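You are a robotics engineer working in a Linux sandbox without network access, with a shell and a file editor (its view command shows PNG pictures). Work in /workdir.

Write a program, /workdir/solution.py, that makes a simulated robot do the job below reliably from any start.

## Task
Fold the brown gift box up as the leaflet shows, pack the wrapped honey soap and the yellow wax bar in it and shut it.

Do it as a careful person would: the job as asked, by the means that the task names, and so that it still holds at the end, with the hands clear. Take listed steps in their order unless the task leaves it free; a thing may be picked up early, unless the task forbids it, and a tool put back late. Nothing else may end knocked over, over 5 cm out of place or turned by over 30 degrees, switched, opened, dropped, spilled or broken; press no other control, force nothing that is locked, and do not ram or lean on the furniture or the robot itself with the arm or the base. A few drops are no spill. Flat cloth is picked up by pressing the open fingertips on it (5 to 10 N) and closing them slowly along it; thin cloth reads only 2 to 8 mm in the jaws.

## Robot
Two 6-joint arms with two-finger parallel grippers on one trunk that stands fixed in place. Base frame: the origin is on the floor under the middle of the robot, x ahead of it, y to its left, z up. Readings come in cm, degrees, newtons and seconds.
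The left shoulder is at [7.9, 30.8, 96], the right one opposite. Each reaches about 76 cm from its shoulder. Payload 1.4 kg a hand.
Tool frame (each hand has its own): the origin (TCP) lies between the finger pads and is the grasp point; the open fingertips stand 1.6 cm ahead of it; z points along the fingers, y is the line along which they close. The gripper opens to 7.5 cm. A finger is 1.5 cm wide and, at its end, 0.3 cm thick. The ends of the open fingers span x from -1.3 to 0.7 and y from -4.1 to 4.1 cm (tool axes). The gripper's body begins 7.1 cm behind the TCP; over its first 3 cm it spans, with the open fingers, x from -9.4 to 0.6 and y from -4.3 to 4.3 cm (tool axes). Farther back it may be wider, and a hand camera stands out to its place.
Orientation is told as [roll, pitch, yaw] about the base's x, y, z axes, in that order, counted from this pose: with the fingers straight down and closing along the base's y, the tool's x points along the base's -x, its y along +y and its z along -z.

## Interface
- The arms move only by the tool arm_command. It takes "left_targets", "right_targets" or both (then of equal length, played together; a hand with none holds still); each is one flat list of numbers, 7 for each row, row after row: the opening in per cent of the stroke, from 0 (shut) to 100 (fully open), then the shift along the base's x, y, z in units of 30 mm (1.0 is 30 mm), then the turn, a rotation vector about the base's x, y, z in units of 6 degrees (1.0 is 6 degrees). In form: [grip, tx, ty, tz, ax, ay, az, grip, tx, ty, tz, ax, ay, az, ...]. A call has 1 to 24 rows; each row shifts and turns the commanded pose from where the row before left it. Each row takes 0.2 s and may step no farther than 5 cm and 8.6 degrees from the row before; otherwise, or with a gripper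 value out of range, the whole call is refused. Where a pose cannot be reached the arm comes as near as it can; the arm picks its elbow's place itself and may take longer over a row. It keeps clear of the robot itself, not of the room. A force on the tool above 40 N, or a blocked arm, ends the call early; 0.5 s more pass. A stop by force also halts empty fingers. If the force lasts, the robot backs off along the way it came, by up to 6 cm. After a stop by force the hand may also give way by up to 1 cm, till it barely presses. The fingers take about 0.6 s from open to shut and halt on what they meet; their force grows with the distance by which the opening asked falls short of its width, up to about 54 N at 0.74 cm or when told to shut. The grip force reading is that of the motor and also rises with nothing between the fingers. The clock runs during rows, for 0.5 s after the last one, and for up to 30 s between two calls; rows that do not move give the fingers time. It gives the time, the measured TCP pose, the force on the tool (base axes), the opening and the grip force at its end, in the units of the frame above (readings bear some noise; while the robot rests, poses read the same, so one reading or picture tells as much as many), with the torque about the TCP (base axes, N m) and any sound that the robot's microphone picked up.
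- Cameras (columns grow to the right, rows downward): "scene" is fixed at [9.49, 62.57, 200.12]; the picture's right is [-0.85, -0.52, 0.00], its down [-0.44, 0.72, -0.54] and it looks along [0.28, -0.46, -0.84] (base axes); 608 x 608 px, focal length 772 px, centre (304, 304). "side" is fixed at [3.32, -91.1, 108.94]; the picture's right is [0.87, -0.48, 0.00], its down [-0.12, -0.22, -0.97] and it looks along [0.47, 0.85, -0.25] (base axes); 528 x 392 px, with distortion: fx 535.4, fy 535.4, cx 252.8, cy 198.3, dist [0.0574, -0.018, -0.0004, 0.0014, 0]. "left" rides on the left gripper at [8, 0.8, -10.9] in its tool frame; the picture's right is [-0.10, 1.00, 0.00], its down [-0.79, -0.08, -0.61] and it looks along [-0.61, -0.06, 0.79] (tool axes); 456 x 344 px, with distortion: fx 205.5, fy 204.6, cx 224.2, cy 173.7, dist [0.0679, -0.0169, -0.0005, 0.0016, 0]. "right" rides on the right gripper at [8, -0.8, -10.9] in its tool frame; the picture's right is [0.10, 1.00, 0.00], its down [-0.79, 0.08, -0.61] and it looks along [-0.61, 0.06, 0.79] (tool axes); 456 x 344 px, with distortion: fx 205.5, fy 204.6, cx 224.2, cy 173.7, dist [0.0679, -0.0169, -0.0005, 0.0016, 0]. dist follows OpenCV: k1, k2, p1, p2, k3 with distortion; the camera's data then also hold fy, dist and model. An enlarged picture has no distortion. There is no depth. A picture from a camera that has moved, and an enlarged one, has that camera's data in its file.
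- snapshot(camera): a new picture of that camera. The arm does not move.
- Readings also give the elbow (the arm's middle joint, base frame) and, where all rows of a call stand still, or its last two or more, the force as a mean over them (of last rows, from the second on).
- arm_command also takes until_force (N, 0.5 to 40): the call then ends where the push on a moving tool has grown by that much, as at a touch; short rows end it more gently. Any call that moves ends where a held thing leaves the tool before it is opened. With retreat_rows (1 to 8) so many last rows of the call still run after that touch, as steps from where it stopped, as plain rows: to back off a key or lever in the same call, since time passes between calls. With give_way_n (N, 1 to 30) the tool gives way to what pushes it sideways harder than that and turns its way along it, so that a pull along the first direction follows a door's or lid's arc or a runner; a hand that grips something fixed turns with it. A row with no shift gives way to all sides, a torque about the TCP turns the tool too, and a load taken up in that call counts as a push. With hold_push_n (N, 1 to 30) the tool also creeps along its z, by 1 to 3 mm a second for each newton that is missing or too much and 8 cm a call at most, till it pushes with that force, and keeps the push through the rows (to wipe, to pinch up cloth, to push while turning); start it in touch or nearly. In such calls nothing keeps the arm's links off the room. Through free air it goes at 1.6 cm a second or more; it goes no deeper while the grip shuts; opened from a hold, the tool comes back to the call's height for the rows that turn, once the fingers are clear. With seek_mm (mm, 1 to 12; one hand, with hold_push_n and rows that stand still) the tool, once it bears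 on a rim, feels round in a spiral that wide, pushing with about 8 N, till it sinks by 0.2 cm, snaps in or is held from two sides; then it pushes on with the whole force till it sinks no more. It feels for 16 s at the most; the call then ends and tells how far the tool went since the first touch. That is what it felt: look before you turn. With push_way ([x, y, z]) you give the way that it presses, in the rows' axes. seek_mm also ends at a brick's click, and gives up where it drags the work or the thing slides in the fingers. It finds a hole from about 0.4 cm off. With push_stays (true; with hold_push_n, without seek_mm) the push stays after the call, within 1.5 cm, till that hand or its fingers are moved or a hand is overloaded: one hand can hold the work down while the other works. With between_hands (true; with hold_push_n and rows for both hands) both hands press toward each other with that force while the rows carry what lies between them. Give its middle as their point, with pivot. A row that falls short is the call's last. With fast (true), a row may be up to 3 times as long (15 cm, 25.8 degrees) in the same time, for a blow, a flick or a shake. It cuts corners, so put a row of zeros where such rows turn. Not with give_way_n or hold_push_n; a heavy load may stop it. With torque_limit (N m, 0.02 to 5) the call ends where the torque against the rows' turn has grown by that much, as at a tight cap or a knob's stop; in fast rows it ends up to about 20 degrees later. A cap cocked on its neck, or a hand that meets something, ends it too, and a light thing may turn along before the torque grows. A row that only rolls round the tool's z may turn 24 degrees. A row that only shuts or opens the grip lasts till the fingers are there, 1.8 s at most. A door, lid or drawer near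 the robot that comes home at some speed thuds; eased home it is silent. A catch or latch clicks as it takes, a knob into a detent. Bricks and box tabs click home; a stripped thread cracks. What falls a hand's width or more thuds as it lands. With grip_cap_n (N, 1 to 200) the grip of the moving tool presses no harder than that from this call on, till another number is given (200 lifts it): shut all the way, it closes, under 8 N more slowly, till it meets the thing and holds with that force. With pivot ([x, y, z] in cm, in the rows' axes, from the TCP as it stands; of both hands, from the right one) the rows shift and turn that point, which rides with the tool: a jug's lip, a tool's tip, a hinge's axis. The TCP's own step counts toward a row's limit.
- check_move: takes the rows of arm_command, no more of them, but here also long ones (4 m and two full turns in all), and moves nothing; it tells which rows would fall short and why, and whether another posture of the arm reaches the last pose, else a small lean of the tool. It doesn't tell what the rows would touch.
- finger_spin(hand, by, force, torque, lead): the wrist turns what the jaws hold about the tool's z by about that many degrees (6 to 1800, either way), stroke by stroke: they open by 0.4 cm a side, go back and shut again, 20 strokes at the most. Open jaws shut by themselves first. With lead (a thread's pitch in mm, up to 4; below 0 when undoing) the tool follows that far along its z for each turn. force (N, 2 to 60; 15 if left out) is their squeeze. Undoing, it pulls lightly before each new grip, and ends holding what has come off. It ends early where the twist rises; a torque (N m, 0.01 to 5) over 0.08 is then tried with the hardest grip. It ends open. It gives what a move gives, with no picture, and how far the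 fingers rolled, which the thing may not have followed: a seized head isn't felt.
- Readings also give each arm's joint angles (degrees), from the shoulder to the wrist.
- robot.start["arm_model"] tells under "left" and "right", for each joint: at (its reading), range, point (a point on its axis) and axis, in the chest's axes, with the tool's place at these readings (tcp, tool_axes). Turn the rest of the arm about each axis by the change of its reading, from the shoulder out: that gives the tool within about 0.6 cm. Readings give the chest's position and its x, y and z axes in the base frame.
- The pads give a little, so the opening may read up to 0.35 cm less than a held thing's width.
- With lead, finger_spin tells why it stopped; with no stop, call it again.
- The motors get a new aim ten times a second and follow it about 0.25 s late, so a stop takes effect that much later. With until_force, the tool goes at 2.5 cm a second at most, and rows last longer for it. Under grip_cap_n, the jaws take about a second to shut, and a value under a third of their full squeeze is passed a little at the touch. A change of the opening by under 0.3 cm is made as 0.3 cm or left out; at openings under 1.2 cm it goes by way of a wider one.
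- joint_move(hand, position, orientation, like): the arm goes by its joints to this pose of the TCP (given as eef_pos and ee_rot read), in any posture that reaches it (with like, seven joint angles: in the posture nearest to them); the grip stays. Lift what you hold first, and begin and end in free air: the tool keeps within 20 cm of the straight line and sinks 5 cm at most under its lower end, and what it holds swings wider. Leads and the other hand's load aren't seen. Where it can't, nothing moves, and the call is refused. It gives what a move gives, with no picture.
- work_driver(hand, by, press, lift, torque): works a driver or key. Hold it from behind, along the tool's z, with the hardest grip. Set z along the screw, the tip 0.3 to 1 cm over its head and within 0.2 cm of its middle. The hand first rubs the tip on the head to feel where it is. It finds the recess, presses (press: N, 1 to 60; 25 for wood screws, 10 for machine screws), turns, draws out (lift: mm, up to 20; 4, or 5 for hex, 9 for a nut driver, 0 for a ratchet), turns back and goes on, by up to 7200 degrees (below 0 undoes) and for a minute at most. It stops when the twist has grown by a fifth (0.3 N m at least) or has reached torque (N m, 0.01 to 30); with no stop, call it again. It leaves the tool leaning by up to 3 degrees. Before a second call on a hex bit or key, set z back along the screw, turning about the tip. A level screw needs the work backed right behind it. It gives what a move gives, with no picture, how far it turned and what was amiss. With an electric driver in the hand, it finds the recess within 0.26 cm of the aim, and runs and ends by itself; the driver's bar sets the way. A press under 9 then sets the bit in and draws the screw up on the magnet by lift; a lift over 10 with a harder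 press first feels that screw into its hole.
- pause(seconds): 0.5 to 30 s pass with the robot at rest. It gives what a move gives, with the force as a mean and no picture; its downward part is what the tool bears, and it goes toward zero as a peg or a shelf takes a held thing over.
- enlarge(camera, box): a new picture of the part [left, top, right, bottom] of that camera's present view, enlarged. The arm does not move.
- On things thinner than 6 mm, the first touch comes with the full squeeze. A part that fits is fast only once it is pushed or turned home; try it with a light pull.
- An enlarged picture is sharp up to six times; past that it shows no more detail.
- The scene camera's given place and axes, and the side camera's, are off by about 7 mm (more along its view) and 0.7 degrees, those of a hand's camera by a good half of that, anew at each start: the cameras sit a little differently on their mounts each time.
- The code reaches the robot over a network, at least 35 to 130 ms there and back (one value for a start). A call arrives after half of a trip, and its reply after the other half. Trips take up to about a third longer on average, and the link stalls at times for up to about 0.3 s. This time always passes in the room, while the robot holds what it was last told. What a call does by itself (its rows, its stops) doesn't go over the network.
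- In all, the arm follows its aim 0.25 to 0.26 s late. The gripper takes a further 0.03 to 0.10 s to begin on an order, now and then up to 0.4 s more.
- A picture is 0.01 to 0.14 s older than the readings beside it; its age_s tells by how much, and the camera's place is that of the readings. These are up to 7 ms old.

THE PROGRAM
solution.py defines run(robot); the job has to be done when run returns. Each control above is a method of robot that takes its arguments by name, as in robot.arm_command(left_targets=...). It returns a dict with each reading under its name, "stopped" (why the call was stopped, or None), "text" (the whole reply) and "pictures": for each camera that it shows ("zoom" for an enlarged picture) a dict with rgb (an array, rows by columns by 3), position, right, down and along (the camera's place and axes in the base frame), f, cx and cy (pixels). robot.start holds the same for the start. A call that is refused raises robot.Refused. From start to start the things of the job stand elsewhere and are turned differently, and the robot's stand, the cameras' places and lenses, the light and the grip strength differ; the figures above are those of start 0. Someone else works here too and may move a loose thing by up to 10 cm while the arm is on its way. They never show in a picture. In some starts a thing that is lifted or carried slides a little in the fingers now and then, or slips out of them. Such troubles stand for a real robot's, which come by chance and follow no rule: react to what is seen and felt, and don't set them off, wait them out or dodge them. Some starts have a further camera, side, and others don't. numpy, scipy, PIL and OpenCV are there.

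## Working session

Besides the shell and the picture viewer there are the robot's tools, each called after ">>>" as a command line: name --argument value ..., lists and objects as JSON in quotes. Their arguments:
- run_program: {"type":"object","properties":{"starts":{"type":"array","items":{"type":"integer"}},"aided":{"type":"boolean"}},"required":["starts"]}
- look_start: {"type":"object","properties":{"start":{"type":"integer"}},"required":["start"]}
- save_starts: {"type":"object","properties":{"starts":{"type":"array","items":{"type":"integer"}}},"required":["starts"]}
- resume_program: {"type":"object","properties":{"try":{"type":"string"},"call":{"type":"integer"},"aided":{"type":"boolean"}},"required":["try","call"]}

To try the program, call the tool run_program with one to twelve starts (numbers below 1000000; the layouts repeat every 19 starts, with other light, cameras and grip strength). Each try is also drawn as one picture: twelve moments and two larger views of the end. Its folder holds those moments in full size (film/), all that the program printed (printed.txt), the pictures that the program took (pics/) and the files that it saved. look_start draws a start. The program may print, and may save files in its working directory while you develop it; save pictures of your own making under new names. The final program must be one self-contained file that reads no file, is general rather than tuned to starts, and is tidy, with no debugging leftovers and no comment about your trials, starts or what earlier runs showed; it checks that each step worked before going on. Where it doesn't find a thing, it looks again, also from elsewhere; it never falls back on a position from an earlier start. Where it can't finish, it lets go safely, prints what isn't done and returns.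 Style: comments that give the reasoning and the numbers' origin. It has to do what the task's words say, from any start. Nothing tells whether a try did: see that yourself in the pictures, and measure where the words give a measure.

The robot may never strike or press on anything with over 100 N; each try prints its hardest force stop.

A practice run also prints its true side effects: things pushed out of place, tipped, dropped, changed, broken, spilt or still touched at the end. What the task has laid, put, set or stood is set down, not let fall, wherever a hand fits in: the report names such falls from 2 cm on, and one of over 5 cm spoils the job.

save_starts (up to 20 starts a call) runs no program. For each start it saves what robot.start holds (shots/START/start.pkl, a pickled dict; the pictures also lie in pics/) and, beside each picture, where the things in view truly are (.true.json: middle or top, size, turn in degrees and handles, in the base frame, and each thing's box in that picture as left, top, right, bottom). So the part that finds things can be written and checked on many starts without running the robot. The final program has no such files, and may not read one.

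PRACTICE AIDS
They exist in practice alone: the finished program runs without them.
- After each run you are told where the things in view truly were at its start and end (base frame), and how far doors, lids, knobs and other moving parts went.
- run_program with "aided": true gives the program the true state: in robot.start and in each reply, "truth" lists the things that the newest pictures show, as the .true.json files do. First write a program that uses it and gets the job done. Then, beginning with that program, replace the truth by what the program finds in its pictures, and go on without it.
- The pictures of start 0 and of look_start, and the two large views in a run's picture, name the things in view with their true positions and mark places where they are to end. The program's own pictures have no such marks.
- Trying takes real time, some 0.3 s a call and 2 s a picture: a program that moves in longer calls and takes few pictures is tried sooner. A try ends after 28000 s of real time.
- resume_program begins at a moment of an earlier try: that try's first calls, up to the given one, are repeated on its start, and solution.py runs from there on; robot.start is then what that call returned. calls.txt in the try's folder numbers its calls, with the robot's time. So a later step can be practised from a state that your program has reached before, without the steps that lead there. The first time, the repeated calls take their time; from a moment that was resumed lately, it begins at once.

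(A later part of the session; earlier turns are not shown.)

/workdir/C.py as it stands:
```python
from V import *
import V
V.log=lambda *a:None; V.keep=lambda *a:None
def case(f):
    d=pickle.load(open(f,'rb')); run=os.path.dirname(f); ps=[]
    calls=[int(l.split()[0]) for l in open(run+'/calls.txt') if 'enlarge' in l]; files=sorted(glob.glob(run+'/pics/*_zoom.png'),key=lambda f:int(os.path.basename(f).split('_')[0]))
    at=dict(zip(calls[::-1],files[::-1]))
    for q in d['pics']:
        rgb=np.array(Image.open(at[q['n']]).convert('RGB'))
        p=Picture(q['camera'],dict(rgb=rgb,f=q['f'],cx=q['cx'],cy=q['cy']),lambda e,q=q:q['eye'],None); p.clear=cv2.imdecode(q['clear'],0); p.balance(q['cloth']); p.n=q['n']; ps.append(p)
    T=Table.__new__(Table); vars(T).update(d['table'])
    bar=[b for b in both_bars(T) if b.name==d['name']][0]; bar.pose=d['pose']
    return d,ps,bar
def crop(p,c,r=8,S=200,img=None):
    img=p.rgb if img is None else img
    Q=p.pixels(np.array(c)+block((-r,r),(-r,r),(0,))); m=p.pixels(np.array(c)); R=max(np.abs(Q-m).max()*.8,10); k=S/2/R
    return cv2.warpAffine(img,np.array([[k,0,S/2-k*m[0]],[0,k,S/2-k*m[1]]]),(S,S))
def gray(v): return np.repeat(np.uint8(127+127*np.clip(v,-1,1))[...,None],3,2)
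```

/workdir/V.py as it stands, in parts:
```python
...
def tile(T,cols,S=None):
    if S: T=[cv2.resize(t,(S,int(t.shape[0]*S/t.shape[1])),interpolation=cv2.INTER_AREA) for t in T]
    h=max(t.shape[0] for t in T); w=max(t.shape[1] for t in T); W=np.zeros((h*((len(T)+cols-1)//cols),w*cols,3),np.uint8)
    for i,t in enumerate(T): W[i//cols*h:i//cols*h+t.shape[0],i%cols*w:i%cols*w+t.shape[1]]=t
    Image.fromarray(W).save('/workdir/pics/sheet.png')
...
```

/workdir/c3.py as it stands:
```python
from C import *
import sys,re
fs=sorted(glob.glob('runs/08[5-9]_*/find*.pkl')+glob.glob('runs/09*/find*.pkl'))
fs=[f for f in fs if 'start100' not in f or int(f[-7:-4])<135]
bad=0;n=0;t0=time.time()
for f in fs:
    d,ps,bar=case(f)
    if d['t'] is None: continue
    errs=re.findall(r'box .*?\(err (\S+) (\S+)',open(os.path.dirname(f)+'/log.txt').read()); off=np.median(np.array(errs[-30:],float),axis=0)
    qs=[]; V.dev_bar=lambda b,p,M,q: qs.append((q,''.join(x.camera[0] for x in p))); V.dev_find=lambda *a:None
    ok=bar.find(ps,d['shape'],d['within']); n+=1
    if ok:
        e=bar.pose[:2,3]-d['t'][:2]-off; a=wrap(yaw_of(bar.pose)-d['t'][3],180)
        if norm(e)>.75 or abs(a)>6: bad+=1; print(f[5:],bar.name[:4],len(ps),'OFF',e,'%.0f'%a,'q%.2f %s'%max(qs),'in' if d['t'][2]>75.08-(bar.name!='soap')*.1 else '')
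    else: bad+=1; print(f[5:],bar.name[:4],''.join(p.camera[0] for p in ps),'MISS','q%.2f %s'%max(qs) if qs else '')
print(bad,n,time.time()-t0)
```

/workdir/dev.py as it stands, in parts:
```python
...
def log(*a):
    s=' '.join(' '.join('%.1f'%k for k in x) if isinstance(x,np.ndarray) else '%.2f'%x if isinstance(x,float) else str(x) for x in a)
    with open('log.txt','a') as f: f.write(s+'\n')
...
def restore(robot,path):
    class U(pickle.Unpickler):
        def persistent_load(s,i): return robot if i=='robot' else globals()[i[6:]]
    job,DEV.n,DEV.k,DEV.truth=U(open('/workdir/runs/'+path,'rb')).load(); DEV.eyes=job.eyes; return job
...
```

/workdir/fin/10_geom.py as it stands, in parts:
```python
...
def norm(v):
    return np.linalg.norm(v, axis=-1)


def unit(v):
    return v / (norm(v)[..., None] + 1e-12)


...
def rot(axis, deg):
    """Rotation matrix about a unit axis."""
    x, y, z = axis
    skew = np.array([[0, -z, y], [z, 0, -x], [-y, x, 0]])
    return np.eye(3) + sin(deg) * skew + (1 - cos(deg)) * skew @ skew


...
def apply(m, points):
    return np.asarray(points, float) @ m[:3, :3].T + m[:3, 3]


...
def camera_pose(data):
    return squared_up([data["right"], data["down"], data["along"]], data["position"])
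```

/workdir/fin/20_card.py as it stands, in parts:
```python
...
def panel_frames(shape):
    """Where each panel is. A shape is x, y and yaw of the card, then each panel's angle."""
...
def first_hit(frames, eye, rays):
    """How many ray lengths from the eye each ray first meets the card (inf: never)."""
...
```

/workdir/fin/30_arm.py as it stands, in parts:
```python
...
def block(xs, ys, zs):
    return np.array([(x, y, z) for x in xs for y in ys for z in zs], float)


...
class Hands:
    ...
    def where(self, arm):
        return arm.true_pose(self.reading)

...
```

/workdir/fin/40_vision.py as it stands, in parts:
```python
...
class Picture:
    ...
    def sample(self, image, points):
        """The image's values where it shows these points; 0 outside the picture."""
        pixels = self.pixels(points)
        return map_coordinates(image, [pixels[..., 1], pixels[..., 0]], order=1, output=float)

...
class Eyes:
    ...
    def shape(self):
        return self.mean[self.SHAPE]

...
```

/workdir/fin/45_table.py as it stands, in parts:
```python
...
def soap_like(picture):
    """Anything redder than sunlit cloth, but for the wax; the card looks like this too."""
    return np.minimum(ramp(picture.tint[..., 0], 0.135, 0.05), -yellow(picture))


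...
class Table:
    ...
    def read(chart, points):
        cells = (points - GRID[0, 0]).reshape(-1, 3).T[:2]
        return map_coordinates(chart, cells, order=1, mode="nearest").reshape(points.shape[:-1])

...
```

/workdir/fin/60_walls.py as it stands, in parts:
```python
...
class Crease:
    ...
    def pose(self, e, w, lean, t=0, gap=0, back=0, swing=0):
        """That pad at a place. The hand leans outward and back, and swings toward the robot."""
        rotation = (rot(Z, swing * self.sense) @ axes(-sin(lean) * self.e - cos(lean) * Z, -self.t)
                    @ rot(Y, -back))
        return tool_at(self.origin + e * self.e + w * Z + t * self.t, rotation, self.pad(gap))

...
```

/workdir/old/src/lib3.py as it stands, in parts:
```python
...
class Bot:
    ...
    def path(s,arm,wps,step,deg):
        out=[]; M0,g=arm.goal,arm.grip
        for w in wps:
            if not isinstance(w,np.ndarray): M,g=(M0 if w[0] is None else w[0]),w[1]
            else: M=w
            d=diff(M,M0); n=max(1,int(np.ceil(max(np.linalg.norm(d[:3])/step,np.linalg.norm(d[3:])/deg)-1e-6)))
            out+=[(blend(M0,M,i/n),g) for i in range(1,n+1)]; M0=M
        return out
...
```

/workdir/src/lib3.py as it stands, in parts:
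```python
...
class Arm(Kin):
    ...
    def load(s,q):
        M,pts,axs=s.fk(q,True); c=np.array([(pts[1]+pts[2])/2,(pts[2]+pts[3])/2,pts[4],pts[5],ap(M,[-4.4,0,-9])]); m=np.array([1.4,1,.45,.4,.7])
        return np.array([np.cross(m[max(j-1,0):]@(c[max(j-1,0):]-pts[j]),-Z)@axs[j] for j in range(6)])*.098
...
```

View /workdir/pics/sheet.png

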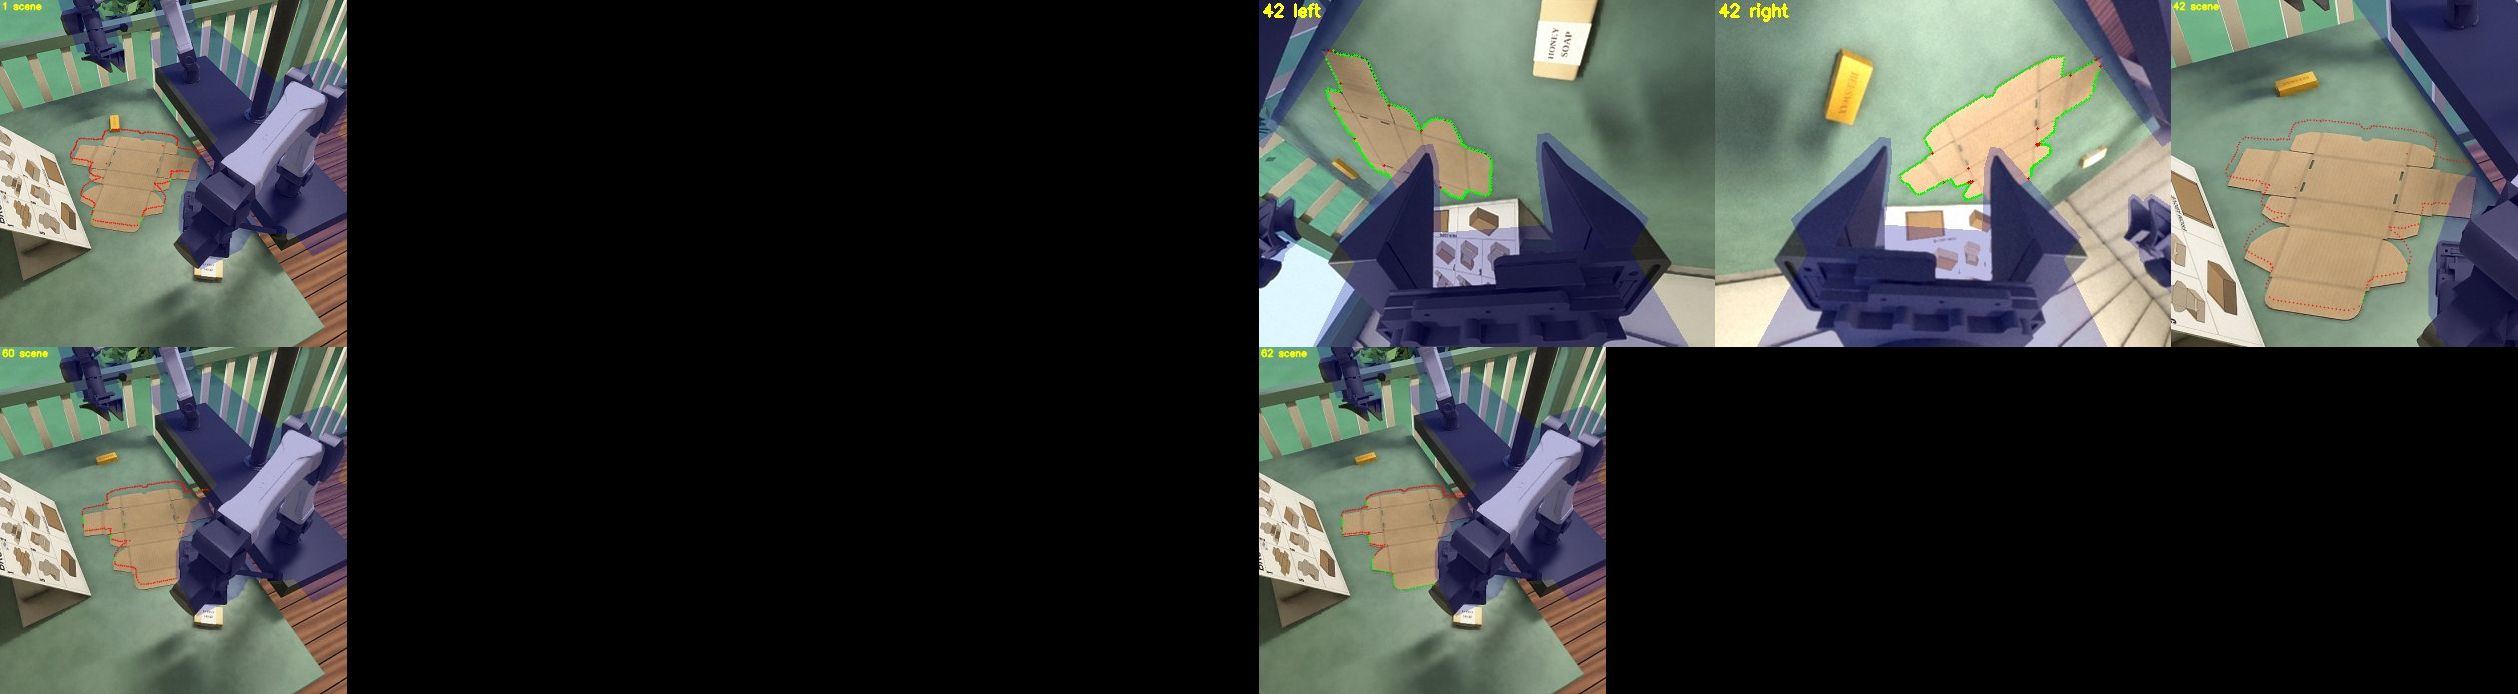

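```bash
cd /workdir; cat > d1.py <<'E'
from V import *
import sys
for d in sorted(glob.glob('runs/089_*')+glob.glob('runs/092_*')):
    f=d[5:]+'/state_A.pkl'
    if not os.path.exists('runs/'+f): continue
    job=restore(None,f)
    k=job.eyes.cameras['scene']
    e=job.eyes.mean[20:26]; P=camera_pose(k)
    print(d[5:],e,'| along %.1f'%(e[:3]@P[:3,2]),np.round(k['position']),'f %.0f'%k['f'],k['rgb'].shape[:2],'dist' in k)
E
python3 d1.py; grep -n "^fit1[5-9][0-9]" runs/092_start314/log.txt | head -20 | cut -c1-150
```

```text
089_start303 [ 0.51 -0.17 -0.16  0.3   0.19 -0.27] | along -0.0 [ 28. -90. 175.] f 835 (608, 608) False
089_start304 [-0.52  0.97  0.54 -0.06  0.15  0.13] | along -1.1 [ 13.  49. 168.] f 680 (608, 608) False
089_start305 [-0.24 -0.28  0.05  0.13 -0.36 -0.12] | along -0.3 [ 26. -74. 160.] f 668 (608, 608) False
089_start306 [-0.14  0.49 -0.12 -0.07  0.66  0.2 ] | along 0.5 [ 41. -76. 135.] f 569 (608, 608) False
089_start307 [-0.01 -0.08 -0.67 -0.26 -0.38  0.12] | along 0.4 [ 48. -82. 150.] f 647 (608, 608) False
089_start308 [-0.07  0.36 -0.88 -0.74 -0.28  0.31] | along 0.4 [ 21.  58. 158.] f 668 (608, 608) False
089_start309 [ 0.47 -0.14 -0.48 -0.72 -0.11 -0.37] | along 0.4 [ 36. -49. 168.] f 631 (608, 608) False
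089_start310 [ 0.47 -0.85  0.45  0.11 -0.39 -0.22] | along -0.6 [  2. -57. 199.] f 835 (608, 608) False
089_start311 [ 0.88  0.34 -0.14  0.24 -0.03  0.04] | along 0.2 [  7.  43. 167.] f 547 (608, 608) False
092_start100 [ 0.24  0.12  0.79  0.3   0.2  -0.48] | along -0.4 [  14. -126.  193.] f 835 (608, 608) False
092_start302 [-0.16  0.68  0.32 -0.44 -0.52  0.73] | along -0.7 [ 45.  78. 135.] f 549 (608, 608) False
092_start311 [ 0.86  0.34 -0.1   0.25 -0.01  0.08] | along 0.2 [  7.  43. 167.] f 547 (608, 608) False
092_start312 [-0.2   0.35  1.09  0.14  0.34 -0.23] | along -1.0 [ 77.  30. 167.] f 540 (608, 608) False
092_start313 [-0.15  0.46 -0.76 -0.13  0.19  0.61] | along -0.0 [  7. 102. 149.] f 835 (608, 608) False
092_start314 [ 0.13  0.84  1.36 -0.98  0.46  0.24] | along -1.6 [ 58.  62. 154.] f 526 (608, 608) False
092_start315 [-0.46  0.83 -0.43  0.06  0.7  -0.17] | along -0.0 [ 66.  54. 153.] f 491 (608, 608) False
092_start316 [-0.14 -0.11 -0.96  0.1   0.57 -0.22] | along 0.9 [ 73.  51. 167.] f 619 (608, 608) False
092_start317 [-0.39 -1.04  0.96  0.4  -0.23 -0.31] | along -1.5 [ -18. -122.  186.] f 835 (608, 608) False
092_start318 [-0.66 -0.17  0.87  0.05  0.2   0.18] | along -0.9 [ 28. -46. 160.] f 673 (608, 608) False
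95:fit150 c269 s q0.05/162 box 33.8 0.2 2 (err -0.6 0.2 0)
96:fit152 c269 l q0.89/146 box 33.8 -0.2 1 (err -0.6 -0.2 -1)
102:fit176 c306 lrs q0.92/546 box 33.8 -0.3 1 (err -0.6 -0.4 -1) tuck=7[8]
104:fit177 c318 lrs q0.91/558 box 33.8 -0.7 1 (err -0.6 -0.4 -1) tuck=15[17]
106:fit178 c330 lrs q0.89/559 box 33.8 -1.0 1 (err -0.6 -0.4 -1) tuck=19[22]
107:fit179 c343 lrs q0.92/268 box 33.8 -0.9 1 (err -0.6 -0.3 -1) back=69[70] tuck=22[29]
114:fit180 c362 lrs q0.94/482 box 33.8 -1.1 1 (err -0.6 -0.3 -1) back=85[86] Rbaea=-4[-10] Lbaea=-8[-10]
117:fit181 c369 lrs q0.93/389 box 33.8 -1.0 1 (err -0.6 -0.4 -1 tilt 11) floor=11 back=71[71] Rbaea=-9[-10]
119:fit182 c394 lrs q0.73/432 box 33.8 -0.9 1 (err -0.7 -0.3 -0) front=83[84] back=69[70]
120:fit183 c394 lrs q0.73/432 box 33.8 -0.9 1 (err -0.7 -0.3 -0) front=83[84] back=69[70]
121:fit184 c394 lrs q0.73/432 box 33.8 -0.9 1 (err -0.7 -0.3 -0) front=83[84] back=69[70]
124:fit185 c407 lrs q0.90/778 box 37.9 0.1 -90 (err -0.5 -0.4 -1) front=84 back=71
128:fit186 c422 lrs q0.89/666 box 37.9 -0.0 -90 (err -0.5 -0.4 -1) front=77[77] back=72[72] Rfrea=88[88]
130:fit187 c433 lrs q0.91/523 box 37.9 -0.1 -90 (err -0.5 -0.6 -1) front=78[77] back=74[75] Rbaea=85[85]
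131:fit188 c440 lrs q0.87/636 box 37.9 0.1 -90 (err -0.6 -0.3 -1) front=78 back=73
135:fit189 c455 lrs q0.92/613 box 38.0 0.1 -90 (err -0.5 -0.4 -1) front=77[77] back=73[75] Lfrea=87[87]
137:fit190 c466 lrs q0.94/494 box 38.0 0.2 -90 (err -0.5 -0.2 -1) front=77[77] back=74[75] Lbaea=84[84]
138:fit191 c473 lrs q0.92/603 box 37.9 0.2 -90 (err -0.6 -0.3 -1) front=78 back=73
141:fit192 c487 lrs q0.82/451 box 38.1 0.8 -89 (err -0.6 -0.3 -1) front=87[87] back=75[75] Rou=3[4]
142:fit193 c494 lrs q0.88/494 box 38.1 0.6 -89 (err -0.6 -0.5 -1) front=87[87] back=73[75] Rou=38
```

```bash
cd /workdir; cat > d2.py <<'E'
from C import *
import sys
T=[]
for f in sys.argv[1:]:
    d,ps,bar=case(f); c=np.r_[d['t'][:2],75]
    for p in ps:
        T+=[crop(p,c,10,300),crop(p,c,10,300,gray(bar.looks[-1][1](p)*p.clear))]
tile(T,6)
E
ls runs/092_start302/find* | tr '\n' ' '; python3 d2.py runs/092_start302/find138.pkl runs/092_start302/find135.pkl runs/092_start318/find102.pkl
```

```text
runs/092_start302/find030.pkl runs/092_start302/find032.pkl runs/092_start302/find038.pkl runs/092_start302/find044.pkl runs/092_start302/find047.pkl runs/092_start302/find053.pkl runs/092_start302/find055.pkl runs/092_start302/find057.pkl runs/092_start302/find059.pkl runs/092_start302/find060.pkl runs/092_start302/find062.pkl runs/092_start302/find064.pkl runs/092_start302/find124.pkl runs/092_start302/find128.pkl runs/092_start302/find131.pkl runs/092_start302/find135.pkl runs/092_start302/find138.pkl runs/092_start302/find145.pkl runs/092_start302/find150.pkl runs/092_start302/find156.pkl runs/092_start302/find160.pkl runs/092_start302/find164.pkl runs/092_start302/find170.pkl runs/092_start302/find176.pkl runs/092_start302/find179.pkl runs/092_start302/find187.pkl runs/092_start302/find189.pkl runs/092_start302/find192.pkl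 runs/092_start302/find202.pkl runs/092_start302/find205.pkl runs/092_start302/find209.pkl runs/092_start302/find217.pkl runs/092_start302/find221.pkl runs/092_start302/find224.pkl runs/092_start302/find226.pkl 
```

View /workdir/pics/sheet.png

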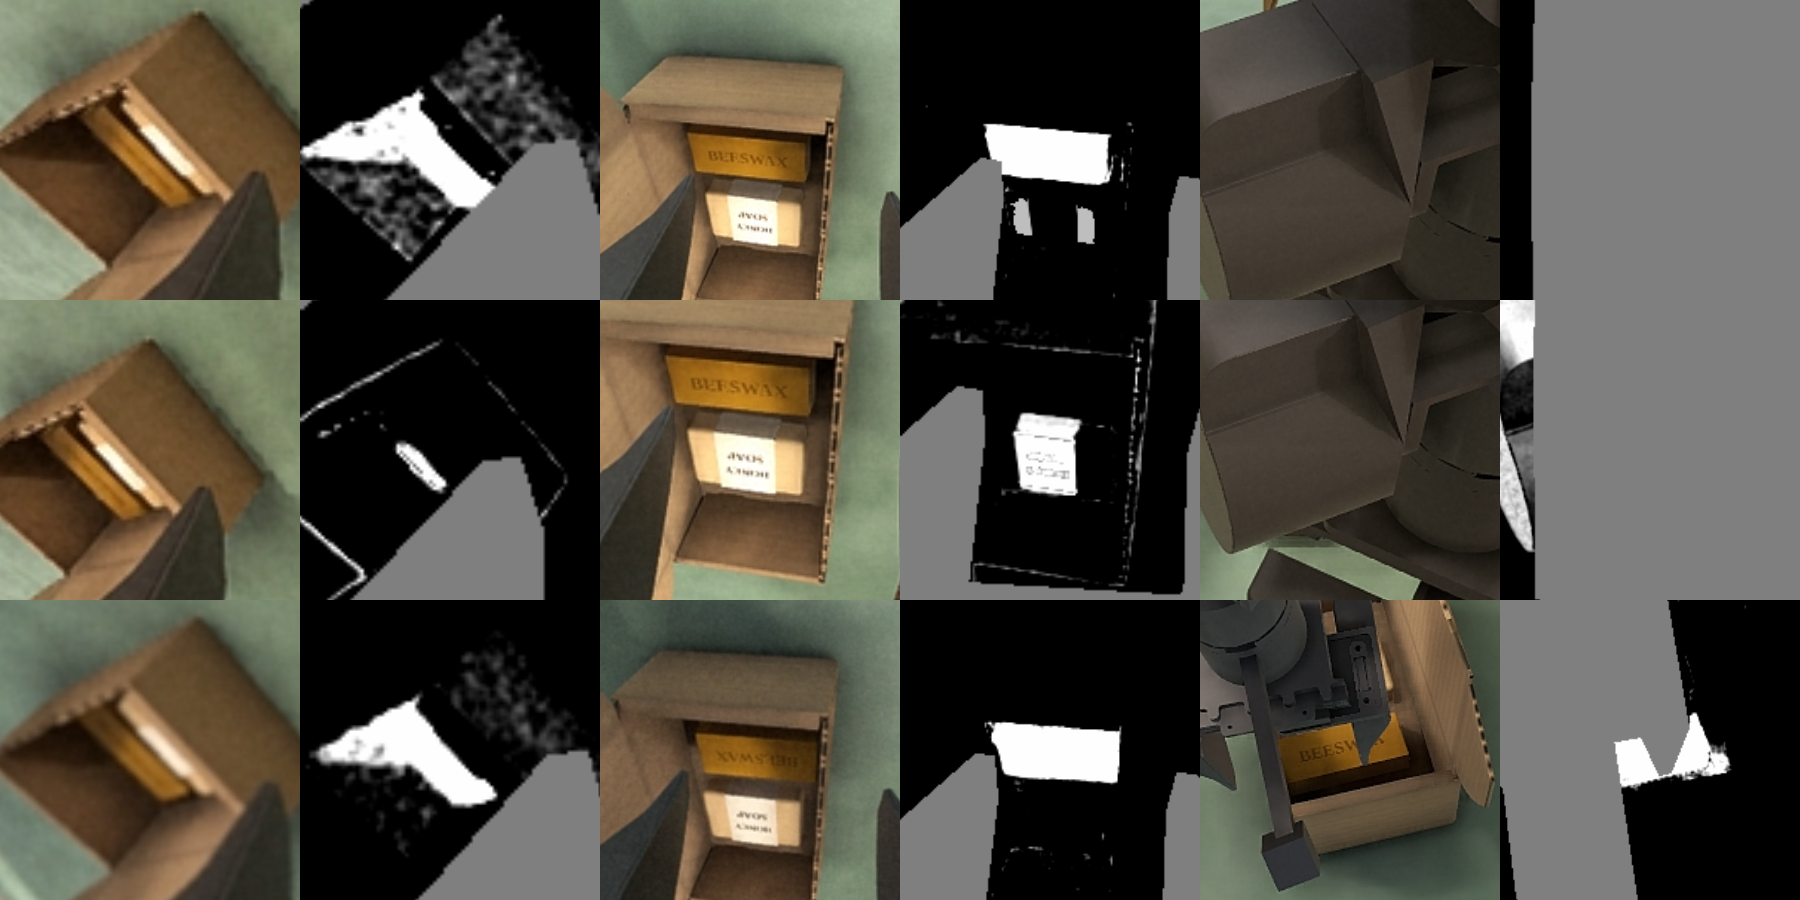

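```bash
cd /workdir; cat > d3.py <<'E'
from C import *
import re
fs=sorted(glob.glob('runs/08[5-9]_*/find*.pkl')+glob.glob('runs/09*/find*.pkl'))
W=[];K=[]
for f in fs:
    d=pickle.load(open(f,'rb'))
    if d['t'] is None or d['name']=='soap' or ('092_start302' in f and int(f[-7:-4])>138) or ('085_start100' in f and int(f[-7:-4])>135): continue
    d,ps,bar=case(f)
    errs=re.findall(r'box .*?\(err (\S+) (\S+)',open(os.path.dirname(f)+'/log.txt').read()); off=np.median(np.array(errs[-30:],float),axis=0)
    fr=panel_frames(d['shape']); M=pose(rot(Z,d['t'][3]),d['t'][:3]+np.r_[off,0])
    for p in ps[:6]:
        e=p.eye[:3,3]; g=p.tint[...,1]-p.tint[...,0]
        P=apply(M,block(np.linspace(-3,3,7),(-.7,0,.7),(.85,)))
        ok=(p.sample(p.clear,P)>.99)&(first_hit(fr,e,P-e+.8*unit(P-e))>1)
        for dz in (-1,1): ok&=first_hit(fr,e,P+dz*Z-e)>.95
        if ok.sum()>8: W.append((np.median(p.sample(p.light,P[ok])),np.median(p.sample(g,P[ok])),np.median(p.sample(p.tint[...,0],P[ok])),d['shape'][4]>45))
        if d['shape'][4]>45:
            P=apply(fr[0],block(np.linspace(-8,8,17),np.linspace(-5,5,9),(3,5))); r=P-e
            h=first_hit(fr,e,r); ok=np.isfinite(h)&(p.sample(p.clear,P)>.99)
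            H=e+r*np.where(ok,h,1)[:,None]
            # leave out rays that pass near the wax
            c=M[:3,3]; near=np.zeros(len(P),bool)
            for s in np.linspace(-4.3,4.3,7):
                q=c+s*M[:3,0]-e; near|=norm(np.cross(unit(r),q))<3.2
            ok&=~near
            K+=list(np.c_[p.sample(p.light,P[ok]),p.sample(g,P[ok]),p.sample(p.tint[...,0],P[ok])])
W=np.array(W);K=np.array(K); np.savez('pics/wk.npz',W=W,K=K)
for a,b in zip(np.arange(3,5.6,.25),np.arange(3.25,5.85,.25)):
    w=W[(W[:,0]>=a)&(W[:,0]<b),1]; k=K[(K[:,0]>=a)&(K[:,0]<b),1]
    print('%.2f'%a,'wax',len(w),np.percentile(w,[0,5,25,50,100]) if len(w) else '','card',len(k),np.percentile(k,[50,90,97,99]) if len(k) else '')
E
python3 d3.py
```

```text
3.00 wax 0  card 264 [0.39 0.51 0.57 0.6 ]
3.25 wax 0  card 435 [0.32 0.48 0.55 0.58]
3.50 wax 0  card 1086 [0.24 0.38 0.47 0.53]
3.75 wax 1 [-0. -0. -0. -0. -0.] card 2190 [0.21 0.28 0.35 0.43]
4.00 wax 9 [0.57 0.66 0.98 1.09 1.19] card 2303 [0.18 0.27 0.3  0.35]
4.25 wax 41 [0.58 0.67 0.81 0.98 1.2 ] card 2270 [0.16 0.28 0.3  0.32]
4.50 wax 32 [-0.05 -0.05  0.74  0.96  1.16] card 1808 [0.13 0.2  0.29 0.31]
4.75 wax 22 [0.35 0.54 0.77 0.94 1.15] card 1165 [0.13 0.16 0.18 0.19]
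5.00 wax 92 [0.37 0.48 0.66 0.88 1.11] card 1107 [0.14 0.17 0.17 0.18]
5.25 wax 99 [0.09 0.12 0.28 0.5  0.97] card 1347 [-0.05  0.14  0.16  0.16]
5.50 wax 1 [0.72 0.72 0.72 0.72 0.72] card 374 [-0.1  -0.05  0.02  0.11]
```

```bash
cd /workdir; cat ed.py; cp -r fin old/fin_092; sed -i "s#^fs=\[f for f in fs if 'start100' not in f or int(f\[-7:-4\])<135\]#fs=[f for f in fs if not (('085_start100' in f and int(f[-7:-4])>=135) or ('092_start314' in f))]#" c3.py; python3 c3.py > pics/c3_before.txt; cat pics/c3_before.txt
```

```text
def sub(f,a,b):
    f=f if '/' in f or f=='dev.py' else __import__('glob').glob('/workdir/fin/%s*'%f)[0]
    s=open(f).read(); assert s.count(a)==1,(f,a,s.count(a)); open(f,'w').write(s.replace(a,b))
def between(f,a,b,new):
    """replace from the start of a up to (not including) b"""
    f=f if '/' in f or f=='dev.py' else __import__('glob').glob('/workdir/fin/%s*'%f)[0]
    s=open(f).read(); assert s.count(a)==1,(f,a,s.count(a)); i=s.index(a); j=s.index(b,i+1) if b else len(s); open(f,'w').write(s[:i]+new+s[j:])
085_start100/find043.pkl wax  1 OFF [-0.36 -0.42] 6 q0.81 s 
085_start100/find104.pkl soap 1 OFF [0.6 0.5] 0 q0.85 l 
085_start100/find124.pkl wax  1 OFF [-0.37 -0.32] 6 q0.81 s 
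085_start214/find092.pkl soap 1 OFF [0.6  0.45] 0 q0.83 l 
085_start214/find124.pkl wax  r MISS q0.00 r
085_start214/find130.pkl wax  r MISS q0.00 r
085_start214/find133.pkl wax  1 OFF [-0.25  0.91] -3 q0.88 s in
085_start214/find135.pkl wax  r MISS q0.00 r
085_start218/find113.pkl wax  3 OFF [-0.23 -0.31] -7 q0.88 srl in
089_start302/find086.pkl wax  slllllllllllsrrrrrrrrrrrs MISS q0.40 rrr
089_start302/find092.pkl wax  l MISS 
089_start302/find093.pkl wax  s MISS q0.40 s
089_start302/find099.pkl wax  sl MISS q0.40 s
089_start302/find105.pkl wax  sll MISS q0.40 s
089_start302/find111.pkl wax  slll MISS q0.15 ls
089_start302/find117.pkl wax  sllll MISS q0.15 ls
089_start302/find123.pkl wax  sllllr MISS q0.15 ls
089_start302/find129.pkl wax  sllllrr MISS q0.47 rls
089_start302/find135.pkl wax  sllllrrr MISS q0.33 rrl
089_start302/find141.pkl wax  sllllrrrr MISS q0.59 rrr
089_start302/find177.pkl wax  slllllllllllsrrrrrrrrrrrs MISS q0.35 rrr
089_start302/find183.pkl wax  l MISS 
089_start302/find184.pkl wax  s MISS q0.28 s
089_start302/find190.pkl wax  sl MISS q0.60 ls
089_start302/find196.pkl wax  sll MISS q0.60 ls
089_start302/find202.pkl wax  4 OFF [ 5.34 25.8 ] 67 q0.73 ls 
089_start302/find208.pkl wax  1 OFF [12.2  39.67] 70 q0.93 r 
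089_start302/find211.pkl wax  l MISS q0.00 l
089_start302/find216.pkl wax  s MISS q0.00 s
089_start302/find222.pkl wax  sl MISS q0.48 ls
089_start302/find228.pkl wax  sll MISS q0.48 ls
089_start302/find233.pkl wax  slll MISS q0.27 sll
089_start302/find239.pkl wax  sllll MISS q0.27 sll
089_start302/find245.pkl wax  sllllr MISS q0.27 sll
089_start302/find251.pkl wax  sllllrr MISS q0.46 rls
089_start302/find257.pkl wax  sllllrrr MISS q0.63 rrl
089_start302/find263.pkl wax  sllllrrrr MISS q0.56 rrr
089_start302/find298.pkl soap 25 OFF [-0.71 -0.77] 85 q0.75 ssl 
089_start302/find304.pkl wax  slllllllllllsrrrrrrrrrrrs MISS q0.25 ssl
089_start302/find310.pkl wax  l MISS 
089_start302/find311.pkl wax  s MISS q0.00 s
089_start302/find316.pkl wax  sl MISS q0.00 s
089_start302/find321.pkl wax  sll MISS q0.00 s
089_start302/find326.pkl wax  slll MISS q0.24 ls
089_start302/find332.pkl wax  sllll MISS q0.24 ls
089_start302/find338.pkl wax  sllllr MISS q0.24 ls
089_start302/find344.pkl wax  sllllrr MISS q0.22 rls
089_start302/find350.pkl wax  sllllrrr MISS q0.53 rrl
089_start302/find356.pkl wax  sllllrrrr MISS q0.62 rrr
089_start302/find391.pkl soap 25 OFF [ 31.75 -56.72] -44 q0.74 rss 
089_start302/find397.pkl wax  slllllllllllsrrrrrrrrrrrs MISS q0.49 rrr
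089_start302/find403.pkl wax  l MISS 
089_start302/find404.pkl wax  s MISS q0.00 s
089_start302/find407.pkl wax  sl MISS q0.00 s
089_start302/find411.pkl wax  sll MISS q0.00 sl
089_start302/find416.pkl wax  slll MISS q0.19 lls
089_start302/find422.pkl wax  sllll MISS q0.19 lls
089_start302/find428.pkl wax  sllllr MISS q0.19 lls
089_start302/find434.pkl wax  sllllrr MISS q0.28 rsl
089_start302/find440.pkl wax  sllllrrr MISS q0.48 rrs
089_start302/find446.pkl wax  sllllrrrr MISS q0.61 rrr
089_start302/find481.pkl soap 25 OFF [ 32.38 -57.1 ] -42 q0.67 rss 
089_start302/find487.pkl wax  slllllllllllsrrrrrrrrrrrs MISS q0.33 rrr
089_start302/find493.pkl wax  l MISS 
089_start302/find494.pkl wax  s MISS q0.00 s
089_start302/find497.pkl wax  sl MISS q0.00 s
089_start302/find500.pkl wax  sll MISS q0.28 sll
089_start302/find505.pkl wax  slll MISS q0.29 lls
089_start302/find511.pkl wax  sllll MISS q0.29 lls
089_start302/find517.pkl wax  sllllr MISS q0.29 lls
089_start302/find523.pkl wax  sllllrr MISS q0.27 rll
089_start302/find529.pkl wax  sllllrrr MISS q0.11 sll
089_start302/find535.pkl wax  sllllrrrr MISS q0.09 llr
089_start302/find570.pkl soap 25 OFF [ 37.46 -68.  ] -61 q0.67 ssr 
089_start302/find576.pkl wax  slllllllllllsrrrrrrrrrrrs MISS q0.51 rlr
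089_start302/find582.pkl wax  l MISS 
089_start302/find583.pkl wax  s MISS q0.00 s
089_start302/find588.pkl wax  sl MISS q0.00 s
089_start302/find593.pkl wax  sll MISS q0.00 sl
089_start302/find597.pkl wax  slll MISS q0.02 ls
089_start302/find603.pkl wax  sllll MISS q0.02 ls
089_start302/find609.pkl wax  sllllr MISS q0.02 ls
089_start302/find615.pkl wax  sllllrr MISS q0.10 rls
089_start302/find621.pkl wax  sllllrrr MISS q0.35 rrl
089_start302/find627.pkl wax  sllllrrrr MISS q0.59 rrr
089_start309/find096.pkl wax  1 OFF [-0.7 -0.3] 0 q0.98 r 
089_start310/find092.pkl soap 1 OFF [0.7 0.4] -0 q0.88 l 
089_start310/find094.pkl soap 1 OFF [1.   0.24] -2 q0.82 l 
089_start311/find042.pkl soap 1 OFF [0.55 0.6 ] 0 q0.92 l 
089_start311/find128.pkl soap 1 OFF [0.7  0.45] 0 q0.85 l 
092_start302/find032.pkl wax  slllllllllllsrrrrrrrrrrrs MISS q0.61 rrl
092_start302/find038.pkl wax  l MISS q0.62 l
092_start302/find044.pkl wax  s MISS q0.59 s
092_start302/find047.pkl wax  2 OFF [ 6.77 35.16] 43 q0.76 ls 
092_start302/find057.pkl wax  r MISS q0.00 r
092_start302/find059.pkl wax  s MISS 
092_start302/find138.pkl wax  3 OFF [3.   1.19] 75 q0.72 rl in
092_start302/find145.pkl wax  1 OFF [2.14 3.21] -12 q0.65 r in
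092_start302/find150.pkl wax  l MISS q0.54 l
092_start302/find156.pkl wax  s MISS q0.00 s
092_start302/find160.pkl wax  2 OFF [-3.33 -3.32] -13 q0.81 l in
092_start302/find164.pkl soap lrs MISS q0.55 slr
092_start302/find170.pkl soap l MISS q0.43 l
092_start302/find176.pkl soap 1 OFF [11.18 -5.22] 65 q0.83 s in
092_start302/find179.pkl wax  3 OFF [ 3.26 -3.43] 16 q0.66 slr in
092_start302/find187.pkl soap l MISS q0.00 l
092_start302/find189.pkl soap 1 OFF [16.39 -3.4 ] 55 q0.87 s in
092_start302/find192.pkl wax  3 OFF [-2.35  4.9 ] -50 q0.67 slr in
092_start302/find202.pkl soap r MISS q0.00 r
092_start302/find205.pkl soap 1 OFF [ 9.6  -0.57] -77 q0.83 s in
092_start302/find209.pkl wax  3 OFF [ 0.22 -2.35] 4 q0.67 slr in
092_start302/find217.pkl soap l MISS q0.00 l
092_start302/find221.pkl soap 1 OFF [7.03 6.57] -33 q0.85 s in
092_start302/find224.pkl soap r MISS q0.00 r
092_start302/find226.pkl soap 1 OFF [ -7.53 -23.05] -68 q0.81 s in
092_start311/find094.pkl soap 1 OFF [0.8 0.3] 0 q0.82 l 
092_start311/find098.pkl soap 3 OFF [ 0.17 -0.16] -7 q0.86 lr in
092_start315/find112.pkl wax  3 OFF [ 0.07 -0.33] -6 q0.81 srl in
092_start316/find105.pkl wax  1 OFF [-1.4 -0.3] 0 q1.00 r 
092_start318/find036.pkl wax  1 OFF [ 0.85 -0.5 ] 0 q0.87 r 
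092_start318/find096.pkl wax  1 OFF [ 1.4  -0.25] 0 q0.81 r 
092_start318/find102.pkl wax  3 OFF [ 0.13 -0.86] -5 q0.89 rls in
092_start318/find108.pkl wax  3 OFF [ 0.11 -0.41] -7 q0.88 rls in
123 421 149.8877260684967
```

```bash
cd /workdir; cat > d2.py <<'E'
from C import *
import sys
T=[]
for f in sys.argv[1:]:
    d,ps,bar=case(f); c=np.r_[d['t'][:2],75]
    ps=sorted([p for p in ps if p.sample(p.clear,c[None])[0]>.5],key=lambda p:norm(p.eye[:3,3]-c)/p.f)[:4]
    for p in ps:
        T+=[crop(p,c,10,220),crop(p,c,10,220,gray(bar.looks[-1][1](p)*p.clear))]
tile(T,8)
E
python3 d2.py runs/092_start302/find032.pkl runs/092_start318/find036.pkl runs/092_start318/find096.pkl runs/092_start316/find105.pkl runs/092_start302/find055.pkl runs/092_start302/find053.pkl; sed -n '/^tips right/,/^stroke/p' runs/092_start302/log.txt | head -40 | cut -c1-120
```

```text
tips right -1.5 -0.4 0.7 -0.3 2.70
bar31 c51 soap ssl q0.87 at 45.5 31.2 1.0 55 (err -0.0 0.2 0.0 2)
bar33 c51 wax  rrl q0.61 at 37.4 -38.4 0.8 14 (err 0.1 -0.2 0.0 -1)
bar34 c51 wax  rll q0.52 at 40.3 -40.3 0.8 103 (err 3.0 -2.1 0.0 88)
bar35 c51 wax  rlr q0.32 at 37.1 -17.5 0.8 17 (err -0.2 20.7 0.0 2)
bar36 c51 wax  rrl q0.60 at 30.6 -11.3 0.8 94 (err -6.7 26.9 0.0 79)
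bar37 c51 wax  rll q0.20 at 41.0 -22.5 0.8 40 (err 3.7 15.7 0.0 25)
bar39 c52 wax  l q0.62 at 37.3 -38.5 0.8 10 (err 0.0 -0.3 0.0 -5)
bar40 c52 wax  l q0.54 at 42.4 -18.4 0.8 103 (err 5.1 19.8 0.0 88)
bar41 c52 wax  l q0.41 at 33.1 -13.2 0.8 134 (err -4.2 25.0 0.0 -61)
bar42 c52 wax  l q0.60 at 42.2 -16.5 0.8 97 (err 4.9 21.7 0.0 82)
bar43 c52 wax  l q0.47 at 46.0 31.4 0.8 58 (err 8.7 69.6 0.0 43)
bar45 c55 wax  s q0.59 at 46.5 -17.2 0.8 1 (err 9.2 21.0 0.0 -14)
bar46 c55 wax  s q0.37 at 45.5 31.4 0.8 54 (err 8.2 69.6 0.0 39)
bar48 c57 wax  l q0.71 at 41.0 -5.9 1.1 25 (err 3.7 32.3 0.3 10)
bar49 c57 wax  s q0.59 at 46.5 -17.2 0.8 1 (err 9.2 21.0 0.0 -14)
bar50 c57 wax  sl q0.57 at 42.9 -7.1 0.8 56 (err 5.6 31.1 0.0 41)
bar51 c57 wax  sl q0.26 at 49.9 32.9 0.8 -28 (err 12.6 71.1 0.0 -43)
bar52 c57 wax  ls q0.76 at 44.1 -2.8 1.1 58 (err 6.8 35.4 0.3 43)
places 34.5 0.0 175.00 38.0 0.0
bar54 c62 soap l q0.90 at 45.4 31.4 1.0 53 (err -0.1 0.4 0.0 -0)
bar56 c79 soap l q0.91 at 40.2 39.0 1.0 -1 (err 0.0 0.4 0.0 -1)
bar58 c84 wax  r q0.00 at 57.8 1.1 0.8 16 (err 20.5 39.3 0.0 1)
bar61 c89 wax  r q1.00 at 37.1 -38.2 0.8 15 (err -0.2 -0.0 0.0 0)
bar63 c94 wax  r q1.00 at 37.4 -38.4 0.8 15 (err 0.1 -0.2 0.0 0)
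bar65 c109 wax  r q1.00 at 39.9 -38.9 0.8 0 (err 0.1 -0.2 0.0 0)
fit66 c114 lrs q0.92/453 box 42.4 -5.4 -155 (err 0.2 0.0 1)
stroke 49.2 6.9 47.5 7.6 56.4 -26.5 42.1 -26.1 to 36.7 -1.4 -176.77
tips right -0.7 -0.2 0.7 -0.1 1.56
fit97 c181 s q0.65/71 box 34.2 -0.5 177 (err 0.0 -0.0 0)
fit98 c181 s q0.65/71 box 34.2 -0.5 177 (err 0.0 -0.0 0)
fit99 c181 s q0.65/71 box 34.2 -0.5 177 (err 0.0 -0.0 0)
MARK A call 181 t 203.20 cpu 16
STEP fold the back wall 0
tuck gap 7.01
fit100 c193 lrs q0.87/317 box 34.3 -0.8 177 (err 0.1 -0.1 0) tuck=8[9]
tuck gap 6.94
fit101 c205 lrs q0.88/325 box 34.3 -0.5 177 (err -0.0 -0.1 0) tuck=18[19]
fit102 c217 lrs q0.91/279 box 34.3 -0.4 177 (err 0.0 0.0 0) back=69[70] tuck=17[26]
  lag 219 r 0.0 5.2 5.1 | -0.0 0.7 -1.1
```

View /workdir/pics/sheet.png

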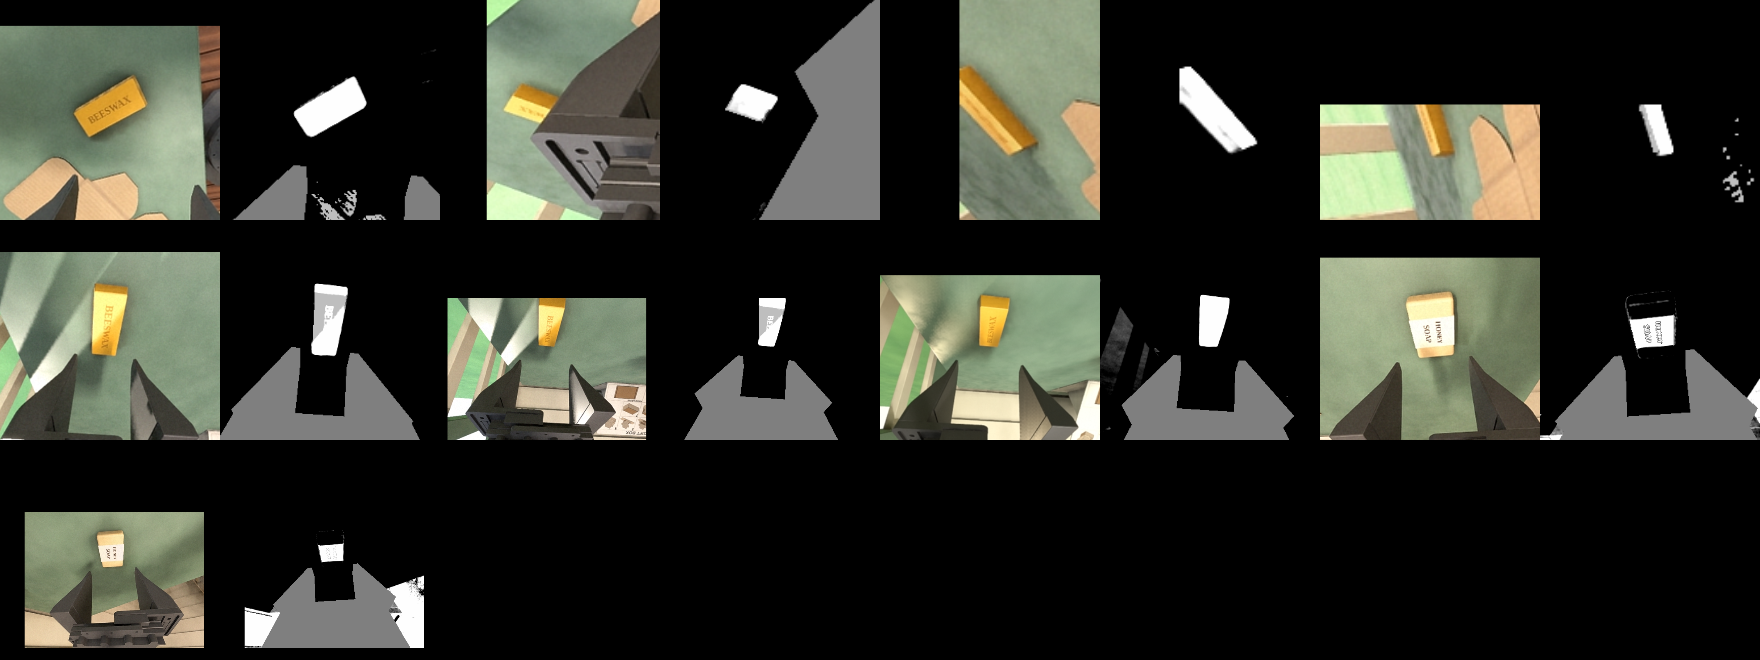

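```bash
cd /workdir; grep -n "hand_parts\|\.fit(\|\.find(\|\.looks\|\.probes" fin/*; cat > d4.py <<'E'
from C import *
T=[]
d,ps,bar=case('runs/092_start302/find032.pkl')
for p in (ps[3],ps[16]):
    im=p.rgb.copy(); im[p.clear==0]=im[p.clear==0]//4*3+np.array([0,0,60],np.uint8); T.append(cv2.resize(im,None,fx=1.5,fy=1.5))
d,ps,bar=case('runs/092_start302/find205.pkl'); p=ps[0]
T+=[crop(p,(47,0,75),12,500),crop(p,(47,0,75),12,500,gray(soap_like(p)))]
tile(T,2)
E
python3 d4.py
```

```text
fin/30_arm.py:44:def hand_parts(gap):
fin/40_vision.py:213:            tool, hand = self.hands.where(arm), hand_parts(self.hands.gap(arm))
fin/40_vision.py:335:            placed = self.fit(pictures, shape, reaches, covariance, ignored)[0][self.SHAPE]
fin/40_vision.py:338:                mean, spread = self.fit(pictures, guess, first + (1, 0.7, 0.5, 0.35, 0.3), covariance)
fin/45_table.py:110:        self.name, self.size, self.looks, self.table = name, np.array(size), looks, table
fin/45_table.py:139:                 for picture in pictures for length, colour in self.looks]
fin/45_table.py:146:            for picture, image, *points in self.probes(views, frames, guess, grow):
fin/45_table.py:162:        for _, colour in self.looks:
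fin/45_table.py:179:                fitted, quality = self.fit(near, frames, self.lying(*spot[:2], 0, in_box * CARD),
fin/55_arrange.py:144:            body = np.array([apply(m, hand_parts(OPEN)[2]) for m in poses[:2]])
fin/55_arrange.py:166:    if bar.find([eyes.shoot(arm.name)], eyes.shape, within):
fin/55_arrange.py:172:            if bar.find(pictures, eyes.shape):
fin/55_arrange.py:179:    if not bar.find(pictures, eyes.shape):
fin/55_arrange.py:292:        if not bar.find(pictures, eyes.shape):
fin/70_pack.py:36:        if not bar.find(pictures, job.eyes.shape, within=12):
```

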